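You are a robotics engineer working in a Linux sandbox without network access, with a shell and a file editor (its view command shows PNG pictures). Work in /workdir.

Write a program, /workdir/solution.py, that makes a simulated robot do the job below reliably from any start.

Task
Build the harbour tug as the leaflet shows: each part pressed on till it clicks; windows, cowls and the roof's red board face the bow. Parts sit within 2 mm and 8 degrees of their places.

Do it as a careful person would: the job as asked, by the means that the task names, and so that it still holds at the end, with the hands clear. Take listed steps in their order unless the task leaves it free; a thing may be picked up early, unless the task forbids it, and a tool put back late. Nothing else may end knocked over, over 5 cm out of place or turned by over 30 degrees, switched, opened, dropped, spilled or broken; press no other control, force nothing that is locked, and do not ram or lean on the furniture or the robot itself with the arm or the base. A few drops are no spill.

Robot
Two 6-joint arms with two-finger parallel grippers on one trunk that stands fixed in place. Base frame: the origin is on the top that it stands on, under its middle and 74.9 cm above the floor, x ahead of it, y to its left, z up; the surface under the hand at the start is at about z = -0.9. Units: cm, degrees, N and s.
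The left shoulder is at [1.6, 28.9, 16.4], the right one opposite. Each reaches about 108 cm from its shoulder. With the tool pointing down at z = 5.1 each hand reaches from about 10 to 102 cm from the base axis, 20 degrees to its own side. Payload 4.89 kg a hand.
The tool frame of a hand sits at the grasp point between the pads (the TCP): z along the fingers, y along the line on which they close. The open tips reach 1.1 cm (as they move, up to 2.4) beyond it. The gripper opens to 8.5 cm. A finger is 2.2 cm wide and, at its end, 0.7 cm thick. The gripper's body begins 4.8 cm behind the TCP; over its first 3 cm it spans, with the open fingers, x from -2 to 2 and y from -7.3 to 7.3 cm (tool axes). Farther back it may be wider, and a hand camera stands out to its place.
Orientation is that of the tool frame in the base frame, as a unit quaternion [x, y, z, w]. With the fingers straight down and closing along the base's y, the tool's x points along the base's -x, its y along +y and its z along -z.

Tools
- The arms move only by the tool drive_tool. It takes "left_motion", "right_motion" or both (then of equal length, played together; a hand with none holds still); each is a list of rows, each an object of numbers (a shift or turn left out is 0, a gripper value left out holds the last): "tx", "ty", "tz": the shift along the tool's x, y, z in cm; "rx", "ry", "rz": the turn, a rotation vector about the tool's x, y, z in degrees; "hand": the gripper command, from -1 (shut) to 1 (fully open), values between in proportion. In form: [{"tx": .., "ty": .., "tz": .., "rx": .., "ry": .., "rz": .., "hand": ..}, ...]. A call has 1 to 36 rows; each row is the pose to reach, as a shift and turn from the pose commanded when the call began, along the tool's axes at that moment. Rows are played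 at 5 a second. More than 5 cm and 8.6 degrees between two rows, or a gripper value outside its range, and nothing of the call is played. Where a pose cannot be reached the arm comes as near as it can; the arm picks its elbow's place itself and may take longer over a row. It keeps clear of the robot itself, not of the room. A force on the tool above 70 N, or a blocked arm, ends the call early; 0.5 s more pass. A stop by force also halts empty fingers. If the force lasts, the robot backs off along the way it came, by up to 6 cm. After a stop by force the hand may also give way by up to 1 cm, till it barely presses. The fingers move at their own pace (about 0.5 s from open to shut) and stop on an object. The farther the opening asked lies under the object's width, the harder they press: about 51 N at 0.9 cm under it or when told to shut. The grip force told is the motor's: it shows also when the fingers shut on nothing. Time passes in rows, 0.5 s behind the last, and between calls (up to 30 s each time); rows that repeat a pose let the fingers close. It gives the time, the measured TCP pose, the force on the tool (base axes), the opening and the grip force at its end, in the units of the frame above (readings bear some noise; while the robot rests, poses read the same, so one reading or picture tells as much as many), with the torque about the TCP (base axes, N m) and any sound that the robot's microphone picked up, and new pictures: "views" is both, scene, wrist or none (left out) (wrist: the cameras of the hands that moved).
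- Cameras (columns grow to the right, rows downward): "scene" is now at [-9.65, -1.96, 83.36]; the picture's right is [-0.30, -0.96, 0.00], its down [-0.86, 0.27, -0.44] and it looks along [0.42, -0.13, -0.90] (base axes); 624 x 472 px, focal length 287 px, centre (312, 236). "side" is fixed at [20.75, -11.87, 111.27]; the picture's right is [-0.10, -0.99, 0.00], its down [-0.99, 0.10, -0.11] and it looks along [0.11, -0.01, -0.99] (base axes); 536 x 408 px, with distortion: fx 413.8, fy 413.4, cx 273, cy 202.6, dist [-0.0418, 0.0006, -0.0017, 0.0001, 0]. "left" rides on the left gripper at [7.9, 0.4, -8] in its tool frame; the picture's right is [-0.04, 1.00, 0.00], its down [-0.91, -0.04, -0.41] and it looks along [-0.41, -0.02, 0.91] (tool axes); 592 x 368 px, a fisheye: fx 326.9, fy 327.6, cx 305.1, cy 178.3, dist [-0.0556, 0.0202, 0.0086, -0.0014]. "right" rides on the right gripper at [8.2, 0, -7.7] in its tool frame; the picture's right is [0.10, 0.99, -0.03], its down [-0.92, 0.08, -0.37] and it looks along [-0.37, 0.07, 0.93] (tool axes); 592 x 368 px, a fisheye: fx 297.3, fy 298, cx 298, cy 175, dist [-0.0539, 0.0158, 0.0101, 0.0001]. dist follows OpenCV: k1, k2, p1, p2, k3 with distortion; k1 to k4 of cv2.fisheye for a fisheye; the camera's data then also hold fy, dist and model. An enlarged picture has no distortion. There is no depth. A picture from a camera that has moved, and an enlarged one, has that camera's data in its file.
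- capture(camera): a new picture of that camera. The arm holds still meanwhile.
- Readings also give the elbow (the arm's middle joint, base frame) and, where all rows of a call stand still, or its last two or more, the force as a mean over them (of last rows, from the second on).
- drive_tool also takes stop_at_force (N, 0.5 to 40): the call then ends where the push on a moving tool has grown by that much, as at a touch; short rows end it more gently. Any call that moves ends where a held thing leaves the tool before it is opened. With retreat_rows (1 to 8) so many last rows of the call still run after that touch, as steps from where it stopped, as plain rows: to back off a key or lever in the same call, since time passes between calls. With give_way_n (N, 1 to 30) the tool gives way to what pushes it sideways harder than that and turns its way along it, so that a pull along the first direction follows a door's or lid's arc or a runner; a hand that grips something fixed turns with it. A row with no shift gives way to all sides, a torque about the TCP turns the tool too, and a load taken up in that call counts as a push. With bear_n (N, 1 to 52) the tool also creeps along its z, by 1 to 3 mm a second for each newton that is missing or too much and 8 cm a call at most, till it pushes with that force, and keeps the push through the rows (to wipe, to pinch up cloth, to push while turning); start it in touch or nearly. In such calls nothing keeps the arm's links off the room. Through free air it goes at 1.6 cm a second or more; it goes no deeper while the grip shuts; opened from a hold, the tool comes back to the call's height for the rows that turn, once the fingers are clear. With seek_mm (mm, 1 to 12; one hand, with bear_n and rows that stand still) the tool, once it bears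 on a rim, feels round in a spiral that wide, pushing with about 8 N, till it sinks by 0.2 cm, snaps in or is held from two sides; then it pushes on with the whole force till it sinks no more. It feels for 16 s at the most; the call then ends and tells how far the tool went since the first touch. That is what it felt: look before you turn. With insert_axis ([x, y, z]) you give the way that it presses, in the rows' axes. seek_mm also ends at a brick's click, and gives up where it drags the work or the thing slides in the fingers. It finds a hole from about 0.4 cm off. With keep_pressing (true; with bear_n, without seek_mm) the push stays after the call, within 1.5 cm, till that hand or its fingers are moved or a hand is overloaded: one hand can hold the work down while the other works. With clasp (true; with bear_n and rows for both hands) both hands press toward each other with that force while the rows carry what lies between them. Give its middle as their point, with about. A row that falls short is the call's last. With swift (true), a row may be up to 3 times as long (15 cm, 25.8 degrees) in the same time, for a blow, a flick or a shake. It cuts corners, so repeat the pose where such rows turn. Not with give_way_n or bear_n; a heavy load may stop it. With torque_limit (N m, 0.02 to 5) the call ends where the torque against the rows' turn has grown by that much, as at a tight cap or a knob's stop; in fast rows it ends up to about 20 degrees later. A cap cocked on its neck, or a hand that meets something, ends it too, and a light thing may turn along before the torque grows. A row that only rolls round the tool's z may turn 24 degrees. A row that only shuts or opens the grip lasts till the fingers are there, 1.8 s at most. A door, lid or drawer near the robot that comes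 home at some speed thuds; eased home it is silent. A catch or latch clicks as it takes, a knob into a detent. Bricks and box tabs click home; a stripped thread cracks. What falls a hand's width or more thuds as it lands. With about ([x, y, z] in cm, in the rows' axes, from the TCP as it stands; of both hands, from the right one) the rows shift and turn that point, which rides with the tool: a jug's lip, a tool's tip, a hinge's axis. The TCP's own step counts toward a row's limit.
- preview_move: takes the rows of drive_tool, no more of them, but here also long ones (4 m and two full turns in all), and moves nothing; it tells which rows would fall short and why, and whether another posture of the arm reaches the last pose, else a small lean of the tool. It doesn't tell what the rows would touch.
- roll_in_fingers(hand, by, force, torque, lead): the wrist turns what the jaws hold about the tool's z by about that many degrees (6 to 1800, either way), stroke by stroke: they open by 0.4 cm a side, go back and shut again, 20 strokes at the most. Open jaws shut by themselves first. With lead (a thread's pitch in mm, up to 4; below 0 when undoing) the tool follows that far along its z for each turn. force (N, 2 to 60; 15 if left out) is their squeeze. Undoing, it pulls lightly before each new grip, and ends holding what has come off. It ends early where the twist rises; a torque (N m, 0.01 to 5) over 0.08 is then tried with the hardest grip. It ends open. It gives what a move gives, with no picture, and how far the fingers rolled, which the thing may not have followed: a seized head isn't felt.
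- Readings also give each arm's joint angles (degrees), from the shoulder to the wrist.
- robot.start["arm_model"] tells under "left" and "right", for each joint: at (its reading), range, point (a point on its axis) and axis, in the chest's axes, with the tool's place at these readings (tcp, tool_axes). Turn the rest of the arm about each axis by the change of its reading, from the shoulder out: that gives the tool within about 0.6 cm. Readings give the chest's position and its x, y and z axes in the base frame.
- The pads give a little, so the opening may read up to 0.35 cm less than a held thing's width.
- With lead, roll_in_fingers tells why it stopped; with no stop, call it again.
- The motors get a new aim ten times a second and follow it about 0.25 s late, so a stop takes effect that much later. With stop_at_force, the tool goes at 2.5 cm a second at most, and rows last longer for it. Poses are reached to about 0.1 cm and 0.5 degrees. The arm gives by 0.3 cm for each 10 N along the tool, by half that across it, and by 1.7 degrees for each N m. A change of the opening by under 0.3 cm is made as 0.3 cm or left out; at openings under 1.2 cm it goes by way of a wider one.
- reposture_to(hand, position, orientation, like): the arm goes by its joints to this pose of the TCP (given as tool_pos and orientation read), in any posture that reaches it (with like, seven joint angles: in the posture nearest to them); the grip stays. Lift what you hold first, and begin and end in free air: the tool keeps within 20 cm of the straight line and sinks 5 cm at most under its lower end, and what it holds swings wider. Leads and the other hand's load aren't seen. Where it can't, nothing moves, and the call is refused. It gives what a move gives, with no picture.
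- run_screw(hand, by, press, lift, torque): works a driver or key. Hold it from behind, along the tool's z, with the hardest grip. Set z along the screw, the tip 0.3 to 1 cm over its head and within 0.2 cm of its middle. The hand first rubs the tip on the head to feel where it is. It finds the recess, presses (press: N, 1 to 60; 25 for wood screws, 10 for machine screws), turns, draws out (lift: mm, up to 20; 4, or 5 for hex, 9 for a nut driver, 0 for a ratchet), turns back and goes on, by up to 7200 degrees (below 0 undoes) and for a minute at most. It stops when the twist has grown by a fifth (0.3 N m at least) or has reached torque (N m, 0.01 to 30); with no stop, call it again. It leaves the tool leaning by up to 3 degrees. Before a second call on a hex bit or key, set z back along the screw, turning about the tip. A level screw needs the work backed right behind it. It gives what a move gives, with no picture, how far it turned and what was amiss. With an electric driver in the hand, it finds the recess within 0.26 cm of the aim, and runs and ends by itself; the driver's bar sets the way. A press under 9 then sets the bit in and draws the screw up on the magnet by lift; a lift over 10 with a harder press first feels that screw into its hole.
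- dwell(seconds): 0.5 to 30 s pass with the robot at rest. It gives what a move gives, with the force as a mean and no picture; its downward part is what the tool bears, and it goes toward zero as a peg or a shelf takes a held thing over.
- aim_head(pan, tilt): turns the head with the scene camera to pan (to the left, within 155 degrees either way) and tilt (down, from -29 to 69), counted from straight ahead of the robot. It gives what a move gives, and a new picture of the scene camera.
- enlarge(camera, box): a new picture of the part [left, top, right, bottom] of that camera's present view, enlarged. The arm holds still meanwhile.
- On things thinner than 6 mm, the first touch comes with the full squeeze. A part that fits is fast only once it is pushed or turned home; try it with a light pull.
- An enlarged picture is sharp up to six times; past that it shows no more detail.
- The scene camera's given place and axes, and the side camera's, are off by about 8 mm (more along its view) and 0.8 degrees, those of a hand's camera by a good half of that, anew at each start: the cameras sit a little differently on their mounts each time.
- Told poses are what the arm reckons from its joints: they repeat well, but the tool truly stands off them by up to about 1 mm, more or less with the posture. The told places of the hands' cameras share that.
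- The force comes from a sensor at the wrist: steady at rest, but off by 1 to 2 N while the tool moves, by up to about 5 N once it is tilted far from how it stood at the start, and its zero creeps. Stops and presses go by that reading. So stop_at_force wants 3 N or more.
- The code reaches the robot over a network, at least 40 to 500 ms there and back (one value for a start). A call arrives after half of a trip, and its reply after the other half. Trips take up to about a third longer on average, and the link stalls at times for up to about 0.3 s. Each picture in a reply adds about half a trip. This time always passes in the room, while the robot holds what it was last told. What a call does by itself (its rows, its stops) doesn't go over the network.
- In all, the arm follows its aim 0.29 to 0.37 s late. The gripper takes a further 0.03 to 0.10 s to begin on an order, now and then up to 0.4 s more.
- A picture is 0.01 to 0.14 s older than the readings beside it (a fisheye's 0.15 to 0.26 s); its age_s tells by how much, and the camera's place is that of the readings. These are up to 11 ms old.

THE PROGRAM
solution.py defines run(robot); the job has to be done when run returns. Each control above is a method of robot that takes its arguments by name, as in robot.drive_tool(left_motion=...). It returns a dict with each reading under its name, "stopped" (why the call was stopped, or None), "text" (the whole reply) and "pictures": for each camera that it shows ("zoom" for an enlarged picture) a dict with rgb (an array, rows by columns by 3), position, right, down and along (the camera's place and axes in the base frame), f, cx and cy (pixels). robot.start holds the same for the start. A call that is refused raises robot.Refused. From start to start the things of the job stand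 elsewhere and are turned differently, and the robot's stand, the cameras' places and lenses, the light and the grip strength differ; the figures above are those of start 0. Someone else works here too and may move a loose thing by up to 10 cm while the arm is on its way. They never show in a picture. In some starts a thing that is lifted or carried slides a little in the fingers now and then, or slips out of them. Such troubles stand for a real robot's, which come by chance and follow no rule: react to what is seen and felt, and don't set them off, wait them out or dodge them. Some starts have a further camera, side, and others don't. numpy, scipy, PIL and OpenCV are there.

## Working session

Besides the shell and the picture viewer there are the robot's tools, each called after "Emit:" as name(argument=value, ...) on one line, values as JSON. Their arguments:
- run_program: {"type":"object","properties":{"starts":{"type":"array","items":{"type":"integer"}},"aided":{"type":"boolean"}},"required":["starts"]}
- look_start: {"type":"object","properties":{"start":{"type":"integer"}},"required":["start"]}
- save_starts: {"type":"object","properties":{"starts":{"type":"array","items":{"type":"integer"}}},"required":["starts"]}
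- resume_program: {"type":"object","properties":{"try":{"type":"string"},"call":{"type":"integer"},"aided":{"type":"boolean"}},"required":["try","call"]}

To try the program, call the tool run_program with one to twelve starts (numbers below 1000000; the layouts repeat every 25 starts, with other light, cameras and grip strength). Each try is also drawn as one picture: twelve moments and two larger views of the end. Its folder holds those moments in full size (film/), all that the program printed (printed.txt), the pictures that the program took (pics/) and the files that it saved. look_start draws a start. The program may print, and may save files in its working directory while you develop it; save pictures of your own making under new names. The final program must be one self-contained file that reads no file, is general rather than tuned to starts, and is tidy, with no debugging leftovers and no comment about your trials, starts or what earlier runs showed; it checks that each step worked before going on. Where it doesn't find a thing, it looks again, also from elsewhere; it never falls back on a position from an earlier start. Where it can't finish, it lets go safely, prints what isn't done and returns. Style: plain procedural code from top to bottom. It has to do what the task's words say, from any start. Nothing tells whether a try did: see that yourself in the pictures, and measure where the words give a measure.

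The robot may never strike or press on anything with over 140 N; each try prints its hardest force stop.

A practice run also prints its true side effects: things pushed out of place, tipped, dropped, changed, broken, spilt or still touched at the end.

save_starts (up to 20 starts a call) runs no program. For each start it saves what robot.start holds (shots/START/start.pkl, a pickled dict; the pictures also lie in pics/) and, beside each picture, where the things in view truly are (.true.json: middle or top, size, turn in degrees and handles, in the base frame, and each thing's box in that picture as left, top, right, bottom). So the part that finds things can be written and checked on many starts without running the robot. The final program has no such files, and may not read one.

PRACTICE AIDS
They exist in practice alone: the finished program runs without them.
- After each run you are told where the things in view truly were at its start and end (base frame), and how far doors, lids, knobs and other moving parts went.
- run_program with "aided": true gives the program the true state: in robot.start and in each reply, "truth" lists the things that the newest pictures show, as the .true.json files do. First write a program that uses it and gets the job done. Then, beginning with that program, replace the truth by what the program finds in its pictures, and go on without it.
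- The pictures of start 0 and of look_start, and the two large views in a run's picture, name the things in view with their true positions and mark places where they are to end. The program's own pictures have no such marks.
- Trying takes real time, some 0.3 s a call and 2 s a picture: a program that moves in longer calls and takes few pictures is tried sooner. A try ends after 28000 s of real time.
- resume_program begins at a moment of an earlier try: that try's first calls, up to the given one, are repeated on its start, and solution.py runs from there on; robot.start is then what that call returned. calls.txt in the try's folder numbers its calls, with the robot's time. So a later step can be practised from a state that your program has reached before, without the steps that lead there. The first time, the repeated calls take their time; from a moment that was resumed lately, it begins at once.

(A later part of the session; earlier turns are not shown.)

Emit:
run_program(starts=[0])

```text
start 0: the program ran to its end; ended at 136 s after 64 calls; force stops 0; side effects: the hand isn't clear of tug hatch; picture: runs/008_start0/film.png
truly, at the start (base frame, cm): deckhouse middle [45.8, -10.0, 1.6], turned 90.0 degrees; towing winch middle [44.0, 1.2, 1.5], turned -19.0 degrees; engine hatch middle [44.8, -21.5, 0.9], turned -90.0 degrees; lifeboat middle [16.0, 23.3, 0.2], turned -96.0 degrees; anchor windlass middle [41.8, -44.5, 0.9], turned 127.0 degrees; wheelhouse middle [18.6, -52.6, 0.7], turned 163.0 degrees; wheelhouse roof middle [48.1, -38.4, 0.8], turned 2.0 degrees; signal mast middle [55.9, 19.3, -0.4], turned 80.0 degrees; roof beacon middle [30.5, -48.5, 0.7], turned -158.0 degrees; smokestack middle [43.8, 30.2, 1.4],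 turned -85.0 degrees; smokestack crown middle [31.6, 28.2, 0.6], turned 159.0 degrees; bollard middle [20.8, 32.7, -0.2], turned -64.0 degrees; bollard middle [27.5, 20.8, 0.7], turned -72.0 degrees; bollard middle [49.8, -33.4, 0.7], turned -179.0 degrees; life raft middle [33.8, 19.6, 0.7], turned 85.0 degrees; life raft middle [25.1, -48.7, 0.7], turned 45.0 degrees
truly, at the end (base frame, cm): deckhouse middle [45.8, -10.0, 1.6], turned 90.0 degrees; towing winch middle [44.0, 1.1, 1.5], turned -19.0 degrees; engine hatch middle [31.2, 2.4, 5.0], turned -90.0 degrees; lifeboat middle [16.0, 23.3, 0.2], turned -96.0 degrees; anchor windlass middle [41.8, -44.5, 0.9], turned 127.0 degrees; wheelhouse middle [18.6, -52.6, 0.7], turned 163.0 degrees; wheelhouse roof middle [48.1, -38.4, 0.8], turned 2.0 degrees; signal mast middle [55.9, 19.3, -0.4], turned 80.0 degrees; roof beacon middle [30.3, -48.5, 0.7], turned 174.0 degrees; smokestack middle [43.8, 30.0, 1.4], turned -117.0 degrees; smokestack crown middle [31.6, 28.2, 0.6], turned 159.0 degrees; bollard middle [20.8, 32.7, -0.2], turned -64.0 degrees; bollard middle [27.5, 20.8, 0.7], turned -72.0 degrees; bollard middle [49.8, -33.4, 0.7], turned -179.0 degrees; life raft middle [33.8, 19.6, 0.7], turned 85.0 degrees; life raft middle [25.1, -48.7, 0.7], turned 45.0 degrees
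```

```bash
cd /workdir && cat runs/008*/out.txt
```

```text
down 14.1 [44.69, -21.51, 2.64] F [0.2, 0.5, 0.1] w 4.15 0.0 []
shut 16.2 [44.69, -21.51, 2.66] F [0.2, 0.6, 1.6] w 3.12 50.8 []
inhand 0.86 [ 0.01 -0.01  0.04] [-0.2 -1.4  0. ]
above 0.4 24.9 [31.21, 2.78, 7.77] F [-0.3, 0.6, 0.5] w 3.12 50.4 []
touch 27.8 [31.1, 2.81, 7.45] F [0.4, 0.0, 0.7] w 3.12 50.9 ["stopped in row 9 (left hand): the force on the tool changed by as much as was asked; the commanded pose now lies on the row's line, as far along as the tool got"]
   part [-0.43  0.02  0.67]
above 0.25 29.1 [31.17, 2.57, 7.77] F [0.2, 0.6, 0.2] w 3.12 51.1 []
touch 31.7 [31.09, 2.59, 7.43] F [0.3, 0.7, 0.6] w 3.12 50.8 ["stopped in row 8 (left hand): the force on the tool changed by as much as was asked; the commanded pose now lies on the row's line, as far along as the tool got"]
   part [-0.22 -0.02  0.65]
above 0.15 33.0 [31.13, 2.54, 7.78] F [-0.5, 0.4, -0.1] w 3.12 51.2 []
touch 35.8 [31.12, 2.5, 7.37] F [0.3, -0.4, 0.8] w 3.12 50.6 ["stopped in row 9 (left hand): the force on the tool changed by as much as was asked; the commanded pose now lies on the row's line, as far along as the tool got"]
   part [-0.12  0.03  0.59]
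above 0 37.1 [31.1, 2.38, 7.76] F [0.0, 0.4, -0.3] w 3.12 51.1 []
touch 41.0 [31.09, 2.42, 6.96] F [-0.1, 0.2, 1.2] w 3.12 51.4 ["stopped in row 14 (left hand): the force on the tool changed by as much as was asked; the commanded pose now lies on the row's line, as far along as the tool got"]
   part [-0.05 -0.02  0.18]
bear 3 43.1 [31.09, 2.41, 6.95] F [-0.1, 0.2, 3.0] w 3.12 50.9 []
   part [-0.04 -0.02  0.17] []
bear 6 45.2 [31.09, 2.39, 6.94] F [-1.1, 0.6, 5.8] w 3.12 50.2 []
   part [-0.02 -0.02  0.16] []
bear 10 47.3 [31.09, 2.38, 6.94] F [-1.7, 1.9, 8.9] w 3.12 51.2 []
   part [-0.01 -0.02  0.16] []
bear 15 49.5 [31.1, 2.38, 6.93] F [-2.9, 2.8, 14.2] w 3.12 50.9 []
   part [-0.01 -0.01  0.15] []
bear 20 51.6 [31.1, 2.38, 6.93] F [-4.6, 0.9, 19.1] w 3.12 51.2 []
   part [-0.01 -0.02  0.15] []
bear 25 53.7 [31.11, 2.37, 6.92] F [-4.8, 4.7, 24.4] w 3.12 51.2 []
   part [-0.01 -0.    0.14] []
bear 30 55.8 [31.11, 2.38, 6.92] F [-7.0, 2.6, 29.7] w 3.12 50.8 []
   part [-0.01 -0.01  0.14] []
bear 40 57.9 [31.11, 2.41, 6.81] F [-9.5, 5.2, 39.2] w 3.12 51.0 ['heard: snap']
   part [-0.05 -0.01  0.03] []
inhand 0.88 [0.   0.03 0.04] [-0.4  0.5  0. ]
pull 62.4 [31.11, 2.4, 6.81] F [-4.3, 4.3, 26.5] w 3.12 50.5 []
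open 64.3 [31.11, 2.4, 6.81] F [0.1, 0.2, 0.6] w 4.25 0.0 []
inhand 0.87 [ 0.16  0.   -0.1 ] [-0.5 -3.1 -0.4]
g [[ 0.71  0.    0.71 -1.89]
 [ 0.   -1.    0.    0.  ]
 [ 0.71  0.   -0.71  3.26]
 [ 0.    0.    0.    1.  ]]
down 80.8 [25.54, 20.22, 6.42] F [-1.5, -1.2, 0.8] w 2.85 0.2 ["left hand out of reach, approached as far as the arm can: row 1 (row 1: the arm would meet the robot's body; short by 1.9 cm and 1.0 degrees)"]
shut 82.3 [25.54, 20.22, 6.42] F [-1.6, -0.7, 0.8] w 0.0 37.0 []
inhand 0.32 [-0.26 -0.16 -0.08] [ 2.3  2.4 -3.3]
inhand 0.32 [-0.03 -0.01 -0.04] [ 1.6 -1.5 -0.6]
above 0.3 96.4 [34.35, 5.88, 8.51] F [1.2, 0.9, 0.1] w 0.0 37.0 []
touch 101.0 [34.38, 5.83, 7.14] F [0.9, 1.6, 0.1] w 0.0 37.1 []
   part [ 0.11 -0.24 -0.35]
above 0.15 102.3 [34.32, 5.76, 8.51] F [1.0, 1.4, -0.7] w 0.0 37.0 []
touch 106.7 [34.42, 5.74, 7.26] F [1.1, 1.7, 0.1] w 0.0 36.8 []
   part [ 0.04 -0.2  -0.23]
above 0 108.0 [34.36, 5.54, 8.39] F [1.1, 1.4, -0.7] w 0.0 37.2 []
touch 112.2 [34.33, 5.57, 7.23] F [0.8, 1.6, -0.2] w 0.0 37.3 []
   part [ 0.03  0.02 -0.26]
inhand 0.31 [ 0.02 -0.06 -0.05] [-1.6 -0.1  2.5]
bear 3 116.5 [34.32, 5.54, 6.84] F [1.0, 1.3, 0.3] w 0.0 37.1 []
   part [ 0.02  0.05 -0.65]
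bear 6 118.6 [34.41, 5.45, 6.59] F [3.5, -0.1, 4.6] w 0.0 37.0 []
   part [-0.1   0.09 -0.91]
bear 10 120.7 [34.46, 5.44, 6.55] F [2.2, -1.8, 8.7] w 0.0 41.2 []
   part [-0.15  0.08 -0.95]
bear 15 122.9 [34.46, 5.43, 6.55] F [0.1, -0.9, 17.0] w 0.0 37.7 []
   part [-0.15  0.08 -0.94]
bear 20 125.0 [34.46, 5.43, 6.55] F [1.9, -1.0, 19.9] w 0.0 37.0 []
   part [-0.15  0.08 -0.94]
bear 25 127.2 [34.46, 5.43, 6.55] F [1.5, -0.9, 23.0] w 0.0 37.2 []
   part [-0.14  0.07 -0.94]
inhand 0.25 [-0.04 -0.02  0.07] [ 1.2 -0.1 -1.3]
open 131.7 [34.38, 5.5, 6.67] F [-1.2, 3.5, 4.6] w 2.55 0.0 []
inhand 0.45 [-0.13 -0.4   0.02] [-1.1  2.6 -3.2]
```

```bash
cd /workdir && ls -la . src runs && wc -l src/* *.py && cat src/a_geom.py src/b_shapes.py src/c_kit.py
```

```text
.:
total 161488
drwxr-xr-x  7 agent agent      4096 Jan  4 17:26 .
drwxr-xr-x 22 root  root       4096 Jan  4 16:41 ..
-rw-r--r--  1 agent agent      1387 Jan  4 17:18 ba.py
-rw-r--r--  1 agent agent      1952 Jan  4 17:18 ba2.py
-rw-r--r--  1 agent agent      3191 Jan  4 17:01 base.py
-rw-r--r--  1 agent agent 165245154 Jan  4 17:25 d7.pkl
-rw-r--r--  1 agent agent      1033 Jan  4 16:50 dump.py
-rw-r--r--  1 agent agent      5222 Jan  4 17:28 ex.py
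-rw-r--r--  1 agent agent      5071 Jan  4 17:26 fitkit.py
-rw-r--r--  1 agent agent      1696 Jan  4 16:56 kin.py
-rw-r--r--  1 agent agent      3821 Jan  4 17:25 kit0.py
-rw-r--r--  1 agent agent       449 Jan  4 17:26 kitfit.pkl
-rw-r--r--  1 agent agent       528 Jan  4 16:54 ov.py
drwxr-xr-x  2 agent agent      4096 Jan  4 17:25 pics
drwxr-xr-x 13 agent agent      4096 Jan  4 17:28 runs
drwxr-xr-x 27 agent agent      4096 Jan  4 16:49 shots
-rw-r--r--  1 agent agent     31148 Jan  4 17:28 solution.py
drwxr-xr-x  2 agent agent      4096 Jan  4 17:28 src
drwxr-xr-x  3 agent agent      4096 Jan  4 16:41 start0
-rw-r--r--  1 agent agent      2790 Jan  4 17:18 util.py

runs:
total 52
drwxr-xr-x 13 agent agent 4096 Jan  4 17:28 .
drwxr-xr-x  7 agent agent 4096 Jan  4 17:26 ..
drwxr-xr-x  3 agent agent 4096 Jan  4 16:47 002_start1
drwxr-xr-x  4 agent agent 4096 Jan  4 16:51 004_start0
drwxr-xr-x  4 agent agent 4096 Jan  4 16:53 005_start0
drwxr-xr-x  4 agent agent 4096 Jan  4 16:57 006_start0
drwxr-xr-x  4 agent agent 4096 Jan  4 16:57 006_start1
drwxr-xr-x  4 agent agent 4096 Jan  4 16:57 006_start2
drwxr-xr-x  4 agent agent 4096 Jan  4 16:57 006_start4
drwxr-xr-x  4 agent agent 4096 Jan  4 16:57 006_start5
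drwxr-xr-x  4 agent agent 4096 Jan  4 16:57 006_start9
drwxr-xr-x  4 agent agent 4096 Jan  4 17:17 007_start0
drwxr-xr-x  4 agent agent 4096 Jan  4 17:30 008_start0

src:
total 44
drwxr-xr-x 2 agent agent 4096 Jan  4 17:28 .
drwxr-xr-x 7 agent agent 4096 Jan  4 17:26 ..
-rw-r--r-- 1 agent agent 2238 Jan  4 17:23 a_geom.py
-rw-r--r-- 1 agent agent 1559 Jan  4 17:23 b_shapes.py
-rw-r--r-- 1 agent agent 5872 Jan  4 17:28 c_kit.py
-rw-r--r-- 1 agent agent 3255 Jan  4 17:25 d_model.py
-rw-r--r-- 1 agent agent 5155 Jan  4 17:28 e_edges.py
-rw-r--r-- 1 agent agent 7847 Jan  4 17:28 f_arm.py
   74 src/a_geom.py
   40 src/b_shapes.py
   87 src/c_kit.py
   55 src/d_model.py
  104 src/e_edges.py
  156 src/f_arm.py
   25 ba.py
   33 ba2.py
   66 base.py
   18 dump.py
   81 ex.py
   76 fitkit.py
   30 kin.py
   42 kit0.py
   15 ov.py
  597 solution.py
   49 util.py
 1548 total
"""Builds the harbour tug from its loose parts, step by step as the leaflet shows.

Lengths are in cm, angles in degrees, forces in N. A pose is a 4 x 4 matrix.
"""
from itertools import product
from types import SimpleNamespace as Record

import cv2
import numpy as np
from numpy.linalg import inv, norm
from scipy.optimize import least_squares, linear_sum_assignment
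from scipy.spatial import ConvexHull
from scipy.spatial.transform import Rotation

X, Y, Z = np.eye(3)
RANDOM = np.random.default_rng(0)


# ---------------------------------------------------------------- poses

def unit(v):
    v = np.asarray(v, float)
    return v / (norm(v, axis=-1, keepdims=True) + 1e-12)


def pose(axes, origin):
    """A pose, or a stack of them, from rotation matrices and origins."""
    axes, origin = np.asarray(axes, float), np.asarray(origin, float)
    out = np.zeros(np.broadcast_shapes(axes.shape[:-2], origin.shape[:-1]) + (4, 4))
    out[..., :3, :3], out[..., :3, 3], out[..., 3, 3] = axes, origin, 1
    return out


def shift(v):
    return pose(np.eye(3), v)


def turn(axis, degrees):
    vector = np.radians(degrees)[..., None] * np.asarray(axis, float)
    axes = Rotation.from_rotvec(vector.reshape(-1, 3)).as_matrix()
    return pose(axes.reshape(vector.shape[:-1] + (3, 3)), np.zeros(3))


def nudge(step, about):
    """The motion that turns by step[3:] (radians) about a point and shifts by step[:3]."""
    axes = Rotation.from_rotvec(step[..., 3:]).as_matrix()
    return pose(axes, about + step[..., :3] - axes @ about)


def carry(T, points):
    """Points (n x 3) as moved by a pose, or by each of a stack of poses."""
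    return points @ T[..., :3, :3].swapaxes(-1, -2) + T[..., None, :3, 3]


def spot(T, point):
    return T[..., :3, :3] @ np.asarray(point, float) + T[..., :3, 3]


def rotation_vector(T):
    return Rotation.from_matrix(T[..., :3, :3]).as_rotvec(degrees=True)


def angle(a, b):
    return np.degrees(np.arccos(np.clip((unit(a) * unit(b)).sum(-1), -1, 1)))


def swing(a, b):
    """The shortest turn that takes direction a to direction b."""
    axis = np.cross(a, b)
    if norm(axis) < 1e-6:
        axis = np.cross(a, X if abs(a[0]) < .9 else Y)
    return turn(unit(axis), angle(a, b))


# ---------------------------------------------------------------- the kit
# A shape is a list of convex solids, each a colour and its corners. A part's frame lies in
# the middle of its socket's mouth, with x to the bow and z up.

CORNERS = np.array(list(product((-1., 1.), repeat=3)))


def block(colour, hx, hy, low, high, x=0, y=0):
    return [(colour, CORNERS * (hx, hy, (high - low) / 2) + (x, y, (high + low) / 2))]


def turned(colour, profile, axis='z', at=(0, 0, 0), sides=20):
    """A solid of revolution from pairs of radius and height."""
    a = np.arange(sides) * 2 * np.pi / sides
    points = np.vstack([np.c_[r * np.cos(a), r * np.sin(a), 0 * a + h] for r, h in profile])
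    return [(colour, points[:, {'x': [2, 1, 0], 'y': [1, 2, 0], 'z': [0, 1, 2]}[axis]] + at)]


def mirrored(colour, points):
    """A solid from the corners of one quarter of it."""
    return [(colour, np.vstack([np.multiply(points, (a, b, 1)) for a in (1, -1) for b in (1, -1)]))]


def pair(solids, mirror=(1, -1, 1)):
    return solids + [(colour, points * mirror) for colour, points in solids]


def cheeks(colour, outline, inner, outer):
    return pair([(colour, np.array([(s * x, y, z) for x, z in outline for s in (1, -1) for y in (inner, outer)]))])


def round_peg(r, x, y, z):
    return turned('peg', [(r, 0), (r, PEG - CHAMFER), (r - CHAMFER, PEG)], at=(x, y, z))


def square_peg(hx, hy, x, y, z):
    (_, points), = mirrored('peg', [(hx, hy, 0), (hx, hy, PEG - CHAMFER), (hx - CHAMFER, hy - CHAMFER, PEG)])
    return [('peg', points + (x, y, z))]


def round_socket(r):
    return turned('hole', [(r, -.005), (r, .05)])


def square_socket(hx, hy):
    return block('hole', hx, hy, -.005, .05)


def side_light(colour):
    return turned(colour, [(.66, 0), (.66, 1.83)]) + turned('brass', [(.69, 1.83), (.69, 1.98), (.19, 2.33)])


PEG, CHAMFER = .59, .125
DECK_HEIGHT, BOARD_HEIGHT = 4.1, .9
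HULL_PEGS = (pair(round_peg(.34, -16.33, 1.86, 0)) + round_peg(.34, 15.81, 0, 0)
             + square_peg(.98, 1.96, -12.41, 0, 0) + square_peg(.88, 1.76, -8, 0, 0)
             + pair(square_peg(.88, .35, -2.33, 4.41, 0)) + square_peg(6.37, 2.06, 2.08, 0, 0)
             + square_peg(.54, 1.28, 12.27, 0, 0))
PLINTH = block('brown', 20.3, 7.62, -DECK_HEIGHT, -2.93, .09) + block('water', 19.76, 7.05, -2.93, -2.58, .09)
RAIL = np.array([(-18.28, 0), (-18, 1.67), (-17, 3.32), (-16, 4.18), (-15, 4.69), (-13.5, 5.11), (-12, 5.34),
                 (-8, 5.57), (0, 5.67), (4, 5.57), (7, 5.34), (10, 4.83), (12, 4.28), (14, 3.5), (16, 2.44),
                 (17.5, 1.31), (18.25, .55), (18.38, 0)])
RAIL_HEIGHT, RAIL_WIDTH = .61, .34

# Per kind of part: its solids, the marks that are painted on them, and in how many ways it fits its
# peg (0 for a round part).
KIT = {
    'bollard': (turned('black', [(.66, 0), (.66, 1.77)]) + turned('black', [(.78, 1.77), (.78, 2.1), (.48, 2.25)]),
                round_socket(.38), 0),
    'life raft': (block('slate', 1.26, .73, 0, .86) + turned('white', [(.71, -1.36), (.71, 1.36)], 'x', (0, 0, 1.55)),
                  pair(turned('red', [(.73, .61), (.73, .77)], 'x', (0, 0, 1.55)), (-1, 1, 1))
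                  + square_socket(.93, .42), 2),
    'windlass': (block('red', .98, 1.7, 0, .92) + cheeks('red', [(.92, .92), (.66, 2.2), (.35, 2.42)], 1.32, 1.7)
                 + turned('black', [(.54, -1.32), (.54, 1.32)], 'y', (0, 0, 1.71)),
                 square_socket(.59, 1.32), 2),
    'hatch': (block('slate', 1.55, 2.53, 0, 1.27) + square_peg(.39, 1.27, 0, 0, 1.27),
              pair(block('black', .11, 2.37, 1, 1.31, 1.27), (-1, 1, 1)) + square_socket(1.04, 2.02), 2),
    'winch': (block('green', 1.36, 2.24, 0, .95) + cheeks('green', [(1.28, .95), (1, 2.73), (.63, 3.02)], 1.86, 2.24)
              + turned('rope', [(.8, -1.86), (.8, 1.86)], 'y', (0, 0, 1.98)),
              square_socket(.94, 1.82), 2),
    'lifeboat': (block('brown', .65, 1.66, 0, .84)
                 + mirrored('orange', [(0, 2.95, 2.07), (.74, 2.05, 2.07), (1.07, .77, 2.07), (0, .7, 2.24),
                                       (0, 2, 2.2), (0, 2.81, 1.35), (.65, 1.96, 1.23), (.95, .65, 1.2), (0, 1.7, .8)]),
                 square_socket(.44, 1.33), 2),
    'deckhouse': (block('white', 7.34, 2.73, 0, 2.69) + pair(block('white', 1.26, 1.1, 2.34, 2.69, 4.31, 3.79))
                  + square_peg(1.57, 1.57, 4.51, 0, 2.69) + round_peg(.88, -1.18, 0, 2.69)
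                  + pair(square_peg(.35, .35, -5.69, 1.76, 2.69)) + pair(round_peg(.34, 4.31, 4.02, 2.69)),
                  pair(block('brown', .5, .02, .02, 2.17, .34, 2.73)) + square_socket(6.43, 2.12), 1),
    'cowl': (block('white', .62, .62, 0, 1.35) + turned('white', [(.47, 1.35), (.47, 2.7)])
             + turned('white', [(.25, -.6), (.56, -.31), (.63, .2), (.72, .58)], 'x', (0, 0, 3.04)),
             turned('red', [(.63, .55), (.63, .63)], 'x', (0, 0, 3.04)) + square_socket(.41, .41), 1),
    'red light': (side_light('red'), round_socket(.39), 0),
    'green light': (side_light('lime'), round_socket(.39), 0),
    'wheelhouse': (block('teak', 2.14, 2.14, 0, 2.69) + square_peg(1.57, 1.57, 0, 0, 2.69),
                   pair(block('glass', .5, .02, 1.21, 2.27, 1.37, 2.14) + block('glass', .5, .02, 1.21, 2.27, 0, 2.14)
                        + block('glass', .02, .5, 1.21, 2.27, 2.14, 1.24))
                   + block('glass', .02, .5, 1.21, 2.27, 2.14) + square_socket(1.63, 1.63), 1),
    'smokestack': (turned('yellow', [(1.46, 0), (1.46, 3.91)]) + round_peg(.78, 0, 0, 3.91),
                   turned('red', [(1.48, 2.55), (1.48, 3.32)]) + round_socket(.95), 0),
    'roof': (block('white', 2.54, 2.54, 0, 1.06) + square_peg(.34, .34, -1.47, 0, 1.06) + round_peg(.34, 1.47, 0, 1.06),
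             block('red', .24, 2.25, .03, 1.08, 2.32) + square_socket(1.63, 1.63), 1),
    'crown': (turned('black', [(1.57, 0), (1.57, 1.24)]), turned('black', [(1.09, 1), (1.09, 1.27)]) + round_socket(.85), 0),
    'beacon': (turned('slate', [(.7, 0), (.7, 1.27)]) + turned('amber', [(.61, 1.27), (.6, 1.87), (.38, 2.25)]),
               round_socket(.41), 0),
    'mast': (block('yellow', .62, .62, 0, 1.53) + turned('yellow', [(.35, 1.53), (.18, 7.61)], sides=12)
             + turned('brass', [(.24, 7.61), (.24, 8.05), (.17, 8.13)], sides=12)
             + turned('yellow', [(.12, -1.76), (.12, 1.76)], 'y', (0, 0, 5.66), 12),
             square_socket(.41, .41), 2),
}

# The leaflet's steps: each part, what it stands on, and its place there.
LEAFLET = [
    [('bollard', 'hull', (-16.33, 1.86, 0)), ('bollard', 'hull', (-16.33, -1.86, 0)), ('bollard', 'hull', (15.81, 0, 0))],
    [('life raft', 'hull', (-2.33, 4.41, 0)), ('life raft', 'hull', (-2.33, -4.41, 0))],
    [('windlass', 'hull', (12.27, 0, 0)), ('hatch', 'hull', (-12.41, 0, 0))],
    [('winch', 'hull', (-8, 0, 0)), ('lifeboat', 'hatch', (0, 0, 1.27))],
    [('deckhouse', 'hull', (2.08, 0, 0))],
    [('cowl', 'deckhouse', (-5.69, 1.76, 2.69)), ('cowl', 'deckhouse', (-5.69, -1.76, 2.69))],
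    [('red light', 'deckhouse', (4.31, 4.02, 2.69)), ('green light', 'deckhouse', (4.31, -4.02, 2.69))],
    [('wheelhouse', 'deckhouse', (4.51, 0, 2.69)), ('smokestack', 'deckhouse', (-1.18, 0, 2.69))],
    [('roof', 'wheelhouse', (0, 0, 2.69)), ('crown', 'smokestack', (0, 0, 3.91))],
    [('beacon', 'roof', (1.47, 0, 1.06)), ('mast', 'roof', (-1.47, 0, 1.06))],
]


# ---------------------------------------------------------------- models
```

```bash
cd /workdir && cat src/d_model.py src/e_edges.py src/f_arm.py
```

```text
def faces_and_edges(points):
    """A convex solid's triangles with their planes, and its edges with the two triangles that meet there."""
    hull = ConvexHull(points)
    edges = [(*np.delete(corners, k), i, j)
             for i, corners in enumerate(hull.simplices) for k, j in enumerate(hull.neighbors[i])
             if i < j and hull.equations[i, :3] @ hull.equations[j, :3] < .9999]
    return hull.simplices, hull.equations, np.array(edges)


def cast(model, start, ends):
    """For each line from start to an end, the share of its length at which it enters each solid."""
    height = model.planes[:, :3] @ start + model.planes[:, 3]
    rate = (ends - start) @ model.planes[:, :3].T + 1e-12
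    t = -height / rate
    enter = np.maximum.reduceat(np.where(rate < 0, t, -np.inf), model.first_plane, axis=1)
    leave = np.minimum.reduceat(np.where(rate > 0, t, np.inf), model.first_plane, axis=1)
    return np.where((enter < leave) & (leave > 0), enter, np.inf)


def build_model(solids, scale=1., spacing=.12):
    """Samples a shape's edges and surface, for matching it to pictures."""
    planes, edge, skin, bounds = [], [], [], []
    patch = sum(ConvexHull(points * scale).area for _, points in solids) / 2000
    for number, (_, points) in enumerate(solids):
        points = points * scale
        triangles, faces, edges = faces_and_edges(points)
        planes.append(np.unique(faces.round(4), axis=0))
        bounds.append((points.min(0), points.max(0)))
        for a, b, i, j in edges:
            along = points[b] - points[a]
            count = int(norm(along) / spacing + RANDOM.random())
            edge += [(*points[a] + along * (k + .5) / count, *unit(along), *faces[i, :3], *faces[j, :3], number)
                     for k in range(count)]
        a, b, c = points[triangles].swapaxes(0, 1)
        area = norm(np.cross(b - a, c - a), axis=1).cumsum() / 2
        marks = np.arange(.5, area[-1] / patch)
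        k = np.searchsorted(area, marks * patch)
        u, v = np.sqrt(marks * .7549 % 1)[:, None], (marks * .5698 % 1)[:, None]
        skin.append(np.c_[a[k] * (1 - u) + u * (b[k] * (1 - v) + c[k] * v), faces[k, :3], 0 * k + number])
    edge, skin = np.array(edge), RANDOM.permutation(np.vstack(skin))
    corners = np.vstack([points for _, points in solids]) * scale
    model = Record(planes=np.vstack(planes), first_plane=np.cumsum([0] + [len(p) for p in planes[:-1]]),
                   solids=[(colour, points * scale) for colour, points in solids], bounds=np.array(bounds),
                   corners=corners[ConvexHull(corners).vertices], middle=(corners.min(0) + corners.max(0)) / 2,
                   edge=edge[:, :3], tangent=edge[:, 3:6], flanks=edge[:, 6:12].reshape(-1, 2, 3),
                   edge_solid=edge[:, 12].astype(int))
    model.radius = norm(corners - model.middle, axis=1).max()
    model.crease = angle(model.flanks[:, 0], model.flanks[:, 1]) > 35
    outside = (skin[:, :3] + .005 * skin[:, 3:6]) @ model.planes[:, :3].T + model.planes[:, 3]
    skin = skin[np.maximum.reduceat(outside, model.first_plane, axis=1).min(1) > 0]
    model.skin, model.normal, model.skin_solid = skin[:, :3], skin[:, 3:6], skin[:, 6].astype(int)
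    model.area = len(skin) * patch
    return model


# ---------------------------------------------------------------- fitting models to edges

HALF = 12


def to_pixels(view, points):
    """Pixel places of points that are given in the camera's frame."""
    return points[..., :2] / np.maximum(points[..., 2:], .1) * view.f + view.centre


def pixels(view, points):
    return to_pixels(view, (points - view.pose[:3, 3]) @ view.pose[:3, :3])


def sample(image, at):
    at = at.astype(np.float32)
    return cv2.remap(image, at[..., 0], at[..., 1], cv2.INTER_LINEAR, borderMode=cv2.BORDER_REPLICATE)


def blurred(view, sigma):
    sigma = 2 ** (round(2 * np.log2(max(sigma, 1))) / 2)
    if sigma not in view.blurs:
        view.blurs[sigma] = cv2.GaussianBlur(np.sqrt(view.rgb.astype(np.float32) + 10), (0, 0), sigma)
    return view.blurs[sigma], sigma


def trace(model, T, view, reach, others=(), most=350):
    """Edge strength in a picture along short lines across the model's visible edges.

    Each line has 2 * HALF + 1 samples and spans the reach to either side. slope tells by how many
    samples each edge moves for a nudge of the model about its middle.
    """
    local = inv(view.pose) @ T
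    eye = inv(local)[:3, 3]
    facing = np.einsum('nkj,nj->nk', model.flanks, unit(eye - model.edge)) > 0
    k = np.flatnonzero(np.where(model.crease, facing.any(1), facing[:, 0] != facing[:, 1]))
    at = to_pixels(view, carry(local, model.edge[k]))
    k = k[((at > 4) & (at < np.array(view.rgb.shape[1::-1]) - 5)).all(1)]
    k = k[np.linspace(0, len(k) - 1, min(len(k), 2 * most)).astype(int)]
    proud = model.edge[k] + .012 * unit(model.flanks[k].sum(1)) + .05 * unit(eye - model.edge[k])
    seen = cast(model, eye, proud).min(1) > 1
    for other, U in others:
        into = inv(U) @ T
        seen &= cast(other, spot(into, eye), carry(into, proud)).min(1) > 1
    k = k[seen]
    if len(k) == 0:
        return None
    points = carry(local, model.edge[k])
    at = to_pixels(view, points)
    along = unit(to_pixels(view, points + .01 * model.tangent[k] @ local[:3, :3].T) - at)
    across = along[:, ::-1] * (1, -1)
    pitch = max(reach * view.f / points[:, 2].mean() / HALF, .5)
    image, sigma = blurred(view, pitch)
    line = at[:, None] + across[:, None] * pitch * np.arange(-HALF, HALF + 1)[:, None]
    a, b, c, d = (sample(image, line + sigma * (i * across + 1.5 * j * along)[:, None])
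                  for i in (1, -1) for j in (1, -1))
    contrast = np.maximum(norm(a + b - c - d, axis=2) - norm(a - b + c - d, axis=2), 0) / 2
    normal = np.c_[across, -(across * points[:, :2]).sum(1) / points[:, 2]] @ view.pose[:3, :3].T
    normal *= view.f / points[:, 2:] / pitch
    lever = (model.edge[k] - model.middle) @ T[:3, :3].T
    return Record(index=k, at=at, across=across, pitch=pitch, strength=contrast / (contrast + 1.),
                  slope=np.c_[normal, np.cross(lever, normal)])


def nearest_edges(strength, expected, width):
    """Per line, the place of the edge that best matches the expected place, and how well it does."""
    left, mid, right = strength[:, :-2], strength[:, 1:-1], strength[:, 2:]
    place = np.arange(1 - HALF, HALF) + np.clip((right - left) / (4 * mid - 2 * left - 2 * right + 1e-6), -.5, .5)
    merit = mid * ((mid >= left) & (mid > right)) * np.exp(-.5 * ((place - expected[:, None]) / width) ** 2)
    best = np.arange(len(merit)), merit.argmax(1)
    return place[best], merit[best]


def fit_edges(model, T, views, slack, reaches, others=()):
    """Moves a model onto its edges in the views; slack is how far each of the six axes is expected to be off.

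    Returns the pose and the share of the visible edges that the pictures bear out.
    """
    stiffness, total, support = np.diag(1 / np.square(slack)), np.zeros(6), 0.
    for reach in reaches:
        traces = [t for t in (trace(model, T, view, reach, others) for view in views) if t]
        if not traces:
            return T, 0.
        slope, strength = np.vstack([t.slope for t in traces]), np.vstack([t.strength for t in traces])
        table = np.pad(strength, ((0, 0), (1, 1))).ravel()
        rows = np.arange(len(slope)) * (2 * HALF + 3)
        step, spread = np.zeros(6), inv(slope.T @ slope / len(slope) / (.3 * HALF) ** 2 + stiffness)
        for _ in range(6):
            steps = RANDOM.multivariate_normal(step, spread, 500, method='eigh', check_valid='ignore')
            steps[:2] = step, np.zeros(6)
            merit = table[np.clip(steps @ slope.T + HALF + 1.5, 0, 2 * HALF + 2).astype(np.int32) + rows].mean(1)
            merit -= .002 * np.square((steps + total) / slack).sum(1)
            elite = steps[np.argsort(-merit)[:25]]
            step = elite[0]
            spread = (elite - step).T @ (elite - step) / 40
        for width in (2, 1.5, 1.5):
            place, merit = nearest_edges(strength, slope @ step, width)
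            weighted = slope.T * merit * 40 / len(slope)
            step = np.linalg.solve(weighted @ slope + stiffness, weighted @ place - stiffness @ total)
        T, total = nudge(step, spot(T, model.middle)) @ T, total + step
        support = np.minimum(merit / .25, 1).mean()
    return T, support


# ---------------------------------------------------------------- the arms and what is in their way
# A box is a pose whose three axes are stretched to its half sizes.

SIDE = {'left': 1, 'right': -1}
OTHER = {'left': 'right', 'right': 'left'}
DOWN = pose(np.diag([-1., 1, -1]), np.zeros(3))
BASE_X, BASE_Y, SHOULDER_Z = 6., 42., 16.4
UPPER_ARM, FOREARM, WRIST_ASIDE, WRIST_AHEAD, HAND = 42.5, 39.2, 13.4, 10., 24.2
JOINT_RANGE = np.array([(-120, 120), (-85, 105), (14, 160), (-60, 265), (12, 166), (-171, 171)])
FULL_OPENING, PAD_HALF, PAD_LENGTH = 8.53, 1.1, 3.75


def chain(link, start, end, count, radius):
    return [(link, *point, radius) for point in np.linspace(start, end, count)]


# Balls that cover the left arm: link, middle in the link's frame, radius.
BALLS = np.array(chain(0, (0, 0, -14), (0, 0, -14), 1, 7.6) + chain(0, (0, 0, -8), (0, 0, 2), 3, 6.4)
                 + chain(0, (0, -6, 0), (0, -15.5, 0), 3, 6.6) + chain(1, (0, -13.8, 6), (0, -13.8, 37), 7, 5.3)
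                 + chain(2, (0, -15.5, 0), (0, -.7, 0), 4, 6.6) + chain(2, (0, -.7, 6), (0, -.7, 34), 7, 4.4)
                 + chain(3, (0, 1.5, 0), (0, -9, 0), 4, 4.5) + chain(3, (-2.5, -13.4, 0), (6, -13.4, 0), 3, 4.5)
                 + chain(4, (0, 0, -26.5), (0, 0, -13), 5, 4.3))
BASE_BALLS, LOWER_BALLS, WRIST_BALLS = slice(0, 4), slice(0, 18), slice(29, None)


def link_frames(hand, q):
    """Frames of turret, upper arm, forearm, wrist and tool for joint angles (... x 6)."""
    m, q = SIDE[hand], np.moveaxis(np.asarray(q, float), -1, 0)
    turret = shift((BASE_X, m * BASE_Y, SHOULDER_Z)) @ turn(Z, -m * q[0])
    upper = turret @ turn(Y, q[1])
    fore = upper @ shift(UPPER_ARM * Z) @ turn(Y, q[2])
    wrist = fore @ shift(FOREARM * Z) @ turn(Y, -q[3])
    tool = (wrist @ shift((WRIST_AHEAD, -m * WRIST_ASIDE, 0)) @ turn(X, m * (q[4] - 90)) @ turn(Z, m * q[5])
            @ DOWN @ shift(HAND * Z))
    return np.stack([turret, upper, fore, wrist, tool], -3)


def tool_at(hand, q):
    return link_frames(hand, q)[..., 4, :, :]


def joints_for(hand, T):
    """Joint angles, elbow up, for tool poses; NaN where a pose is out of reach."""
    m = SIDE[hand]
    x, y, z = np.moveaxis(spot(T, -HAND * Z) - (BASE_X, m * BASE_Y, SHOULDER_Z), -1, 0)
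    out = np.sqrt(np.maximum(x * x + y * y - WRIST_ASIDE ** 2, 0))
    heading = np.degrees(np.arctan2(y, x) + np.arctan2(m * WRIST_ASIDE, out))
    R = turn(Z, -heading) @ T @ DOWN
    pitch, roll = np.arctan2(R[..., 0, 2], R[..., 2, 2]), np.arctan2(R[..., 1, 0], R[..., 1, 1])
    lean = -np.arcsin(np.clip(R[..., 1, 2], -1, 1))
    u, v = out - WRIST_AHEAD * np.cos(pitch), z + WRIST_AHEAD * np.sin(pitch)
    elbow = np.arccos(np.clip((u * u + v * v - UPPER_ARM ** 2 - FOREARM ** 2) / (2 * UPPER_ARM * FOREARM), -1, 1))
    shoulder = np.arctan2(u, v) - np.arctan2(FOREARM * np.sin(elbow), UPPER_ARM + FOREARM * np.cos(elbow))
    q = np.stack([-m * heading, *np.degrees([shoulder, elbow, shoulder + elbow - pitch, np.pi / 2 + m * lean, m * roll])], -1)
    fine = ((q >= JOINT_RANGE[:, 0]) & (q <= JOINT_RANGE[:, 1])).all(-1) & (out > 12)
    return np.where(fine[..., None], q, np.nan)


def ball_middles(hand, frames):
    links = frames[..., BALLS[:, 0].astype(int), :3, :]
    return np.einsum('...bij,bj->...bi', links, np.c_[BALLS[:, 1:4] * (1, SIDE[hand], 1), np.ones(len(BALLS))])


def box(low, high):
    low, high = np.asarray(low, float), np.asarray(high, float)
    return pose(np.eye(3) * np.abs(high - low)[..., None] / 2, (low + high) / 2)


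def bar(start, end, side, half_side, half_other):
    """A box between two points."""
    along = np.subtract(end, start) / 2
    return pose(np.c_[along, side * half_side, unit(np.cross(along, side)) * half_other], start + along)


def grown(boxes, margin):
    out = boxes.copy()
    out[..., :3, :3] *= 1 + margin / norm(boxes[..., :3, :3], axis=-2, keepdims=True)
    return out


def tip_reach(opening):
    """How far the finger tips lie beyond the grasp point."""
    return np.sqrt(5.75 ** 2 - (opening / 2 - .57) ** 2) - 3.3


def finger_boxes(narrow, wide):
    """The room that the fingers take up between two openings."""
    a, b, near, far = narrow / 2, wide / 2, tip_reach(wide), tip_reach(narrow)
    finger = np.array([box((-PAD_HALF, a, near - PAD_LENGTH), (PAD_HALF, b + .78, far)),
                       box((-.8, a + .7, near - PAD_LENGTH), (.8, b + 1.35, far - .6)),
                       bar((0, b + .9, near - 1.25), (0, b + 2.7, near - 4.6), X, 1.1, .55),
                       box((-1.5, a + .05, near - 6), (1.5, b + 2.9, far - 3.6)),
                       bar((0, b + 2.2, near - 5), (0, 6.2, -8), X, 2, 1.1)])
    return np.concatenate([finger, turn(Z, 180) @ finger])


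PALM = np.array([box((-2.2, -4, -10), (2.2, 4, -4.6)), box((-2.2, -7.5, -9.7), (2.2, 7.5, -6.5)),
                 box((-6, -3.2, -12.5), (3.9, 3.2, -7.4)), box((3.5, -2.1, -12.5), (10.4, 2.3, -7))])


def hand_boxes(narrow, wide):
    return np.concatenate([finger_boxes(narrow, wide), PALM])


def point_gaps(points, boxes):
    """Distances from points (... x 3) to each of the boxes."""
    half = norm(boxes[:, :3, :3], axis=1)
    axes = boxes[:, :3, :3] / half[:, None]
    local = points @ axes.transpose(1, 0, 2).reshape(3, -1) - np.einsum('bi,bij->bj', boxes[:, :3, 3], axes).ravel()
    return norm(np.maximum(np.abs(local.reshape(points.shape[:-1] + half.shape)) - half, 0), axis=-1)


def near_boxes(points, radius, boxes):
    low, high = points.min(0) - radius, points.max(0) + radius
    span = np.abs(boxes[:, :3, :3]).sum(2)
    return boxes[((boxes[:, :3, 3] + span > low) & (boxes[:, :3, 3] - span < high)).all(1)]


def box_gaps(T, boxes, fixed, far):
    """For each of the poses T, the gap (up to far) between boxes that ride on it and fixed boxes."""
    gaps = np.full(len(T), float(far))
    for own in boxes:
        live = np.flatnonzero(gaps > -1)
        if not len(live):
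            break
        moved, radius = T[live] @ own, norm(own[:3, :3]) + far
        near = near_boxes(moved[:, :3, 3], radius, fixed)
        i, j = np.nonzero(point_gaps(moved[:, :3, 3], near) < radius)
        a, b = moved[i, :3, :3].swapaxes(1, 2), near[j, :3, :3].swapaxes(1, 2)
        axes = unit(np.concatenate([a, b, np.cross(a[:, :, None], b[:, None]).reshape(-1, 9, 3)], 1))
        spans = np.abs(axes @ np.concatenate([a, b, (moved[i] - near[j])[:, None, :3, 3]], 1).swapaxes(1, 2))
        apart = np.where(norm(axes, axis=2) > .5, spans[..., 6] - spans[..., :6].sum(2), -np.inf)
        np.minimum.at(gaps, live[i], apart.max(1))
    return gaps


def arm_gaps(hand, q, load, fixed, other_balls, far=3.):
    """Gaps of the arm to fixed boxes, to itself and to the other arm; load is the boxes that ride on the tool."""
    frames = link_frames(hand, q)
    middles, radii = ball_middles(hand, frames), BALLS[:, 4]
    gaps = np.full(len(q), far)
    for b in range(7, len(BALLS)):
        near = near_boxes(middles[:, b], radii[b] + far + 1, fixed)
        gaps = np.minimum(gaps, point_gaps(middles[:, b], near).min(1, initial=99) - radii[b] - 1)
        gaps = np.minimum(gaps, (norm(middles[:, b, None] - other_balls[:, :3], axis=2) - other_balls[:, 3]).min(1)
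                          - radii[b] - 3)
    apart = norm(middles[:, WRIST_BALLS, None] - middles[:, None, LOWER_BALLS], axis=3) - radii[LOWER_BALLS]
    gaps = np.minimum(gaps, (apart.min(2) - radii[WRIST_BALLS]).min(1) - 1.5)
    balls = np.concatenate([middles[:, :25], np.broadcast_to(other_balls[:, :3], (len(q), len(other_balls), 3))], 1)
    local = (balls - frames[:, 4, None, :3, 3]) @ frames[:, 4, :3, :3]
    reach = np.r_[radii[:25] + .7, other_balls[:, 3] + .7]
    i, j = np.nonzero(norm(local + 4 * Z, axis=2) < reach + 16 + far)
    np.minimum.at(gaps, i, point_gaps(local[i, j], load).min(1) - reach[j])
    return gaps
```

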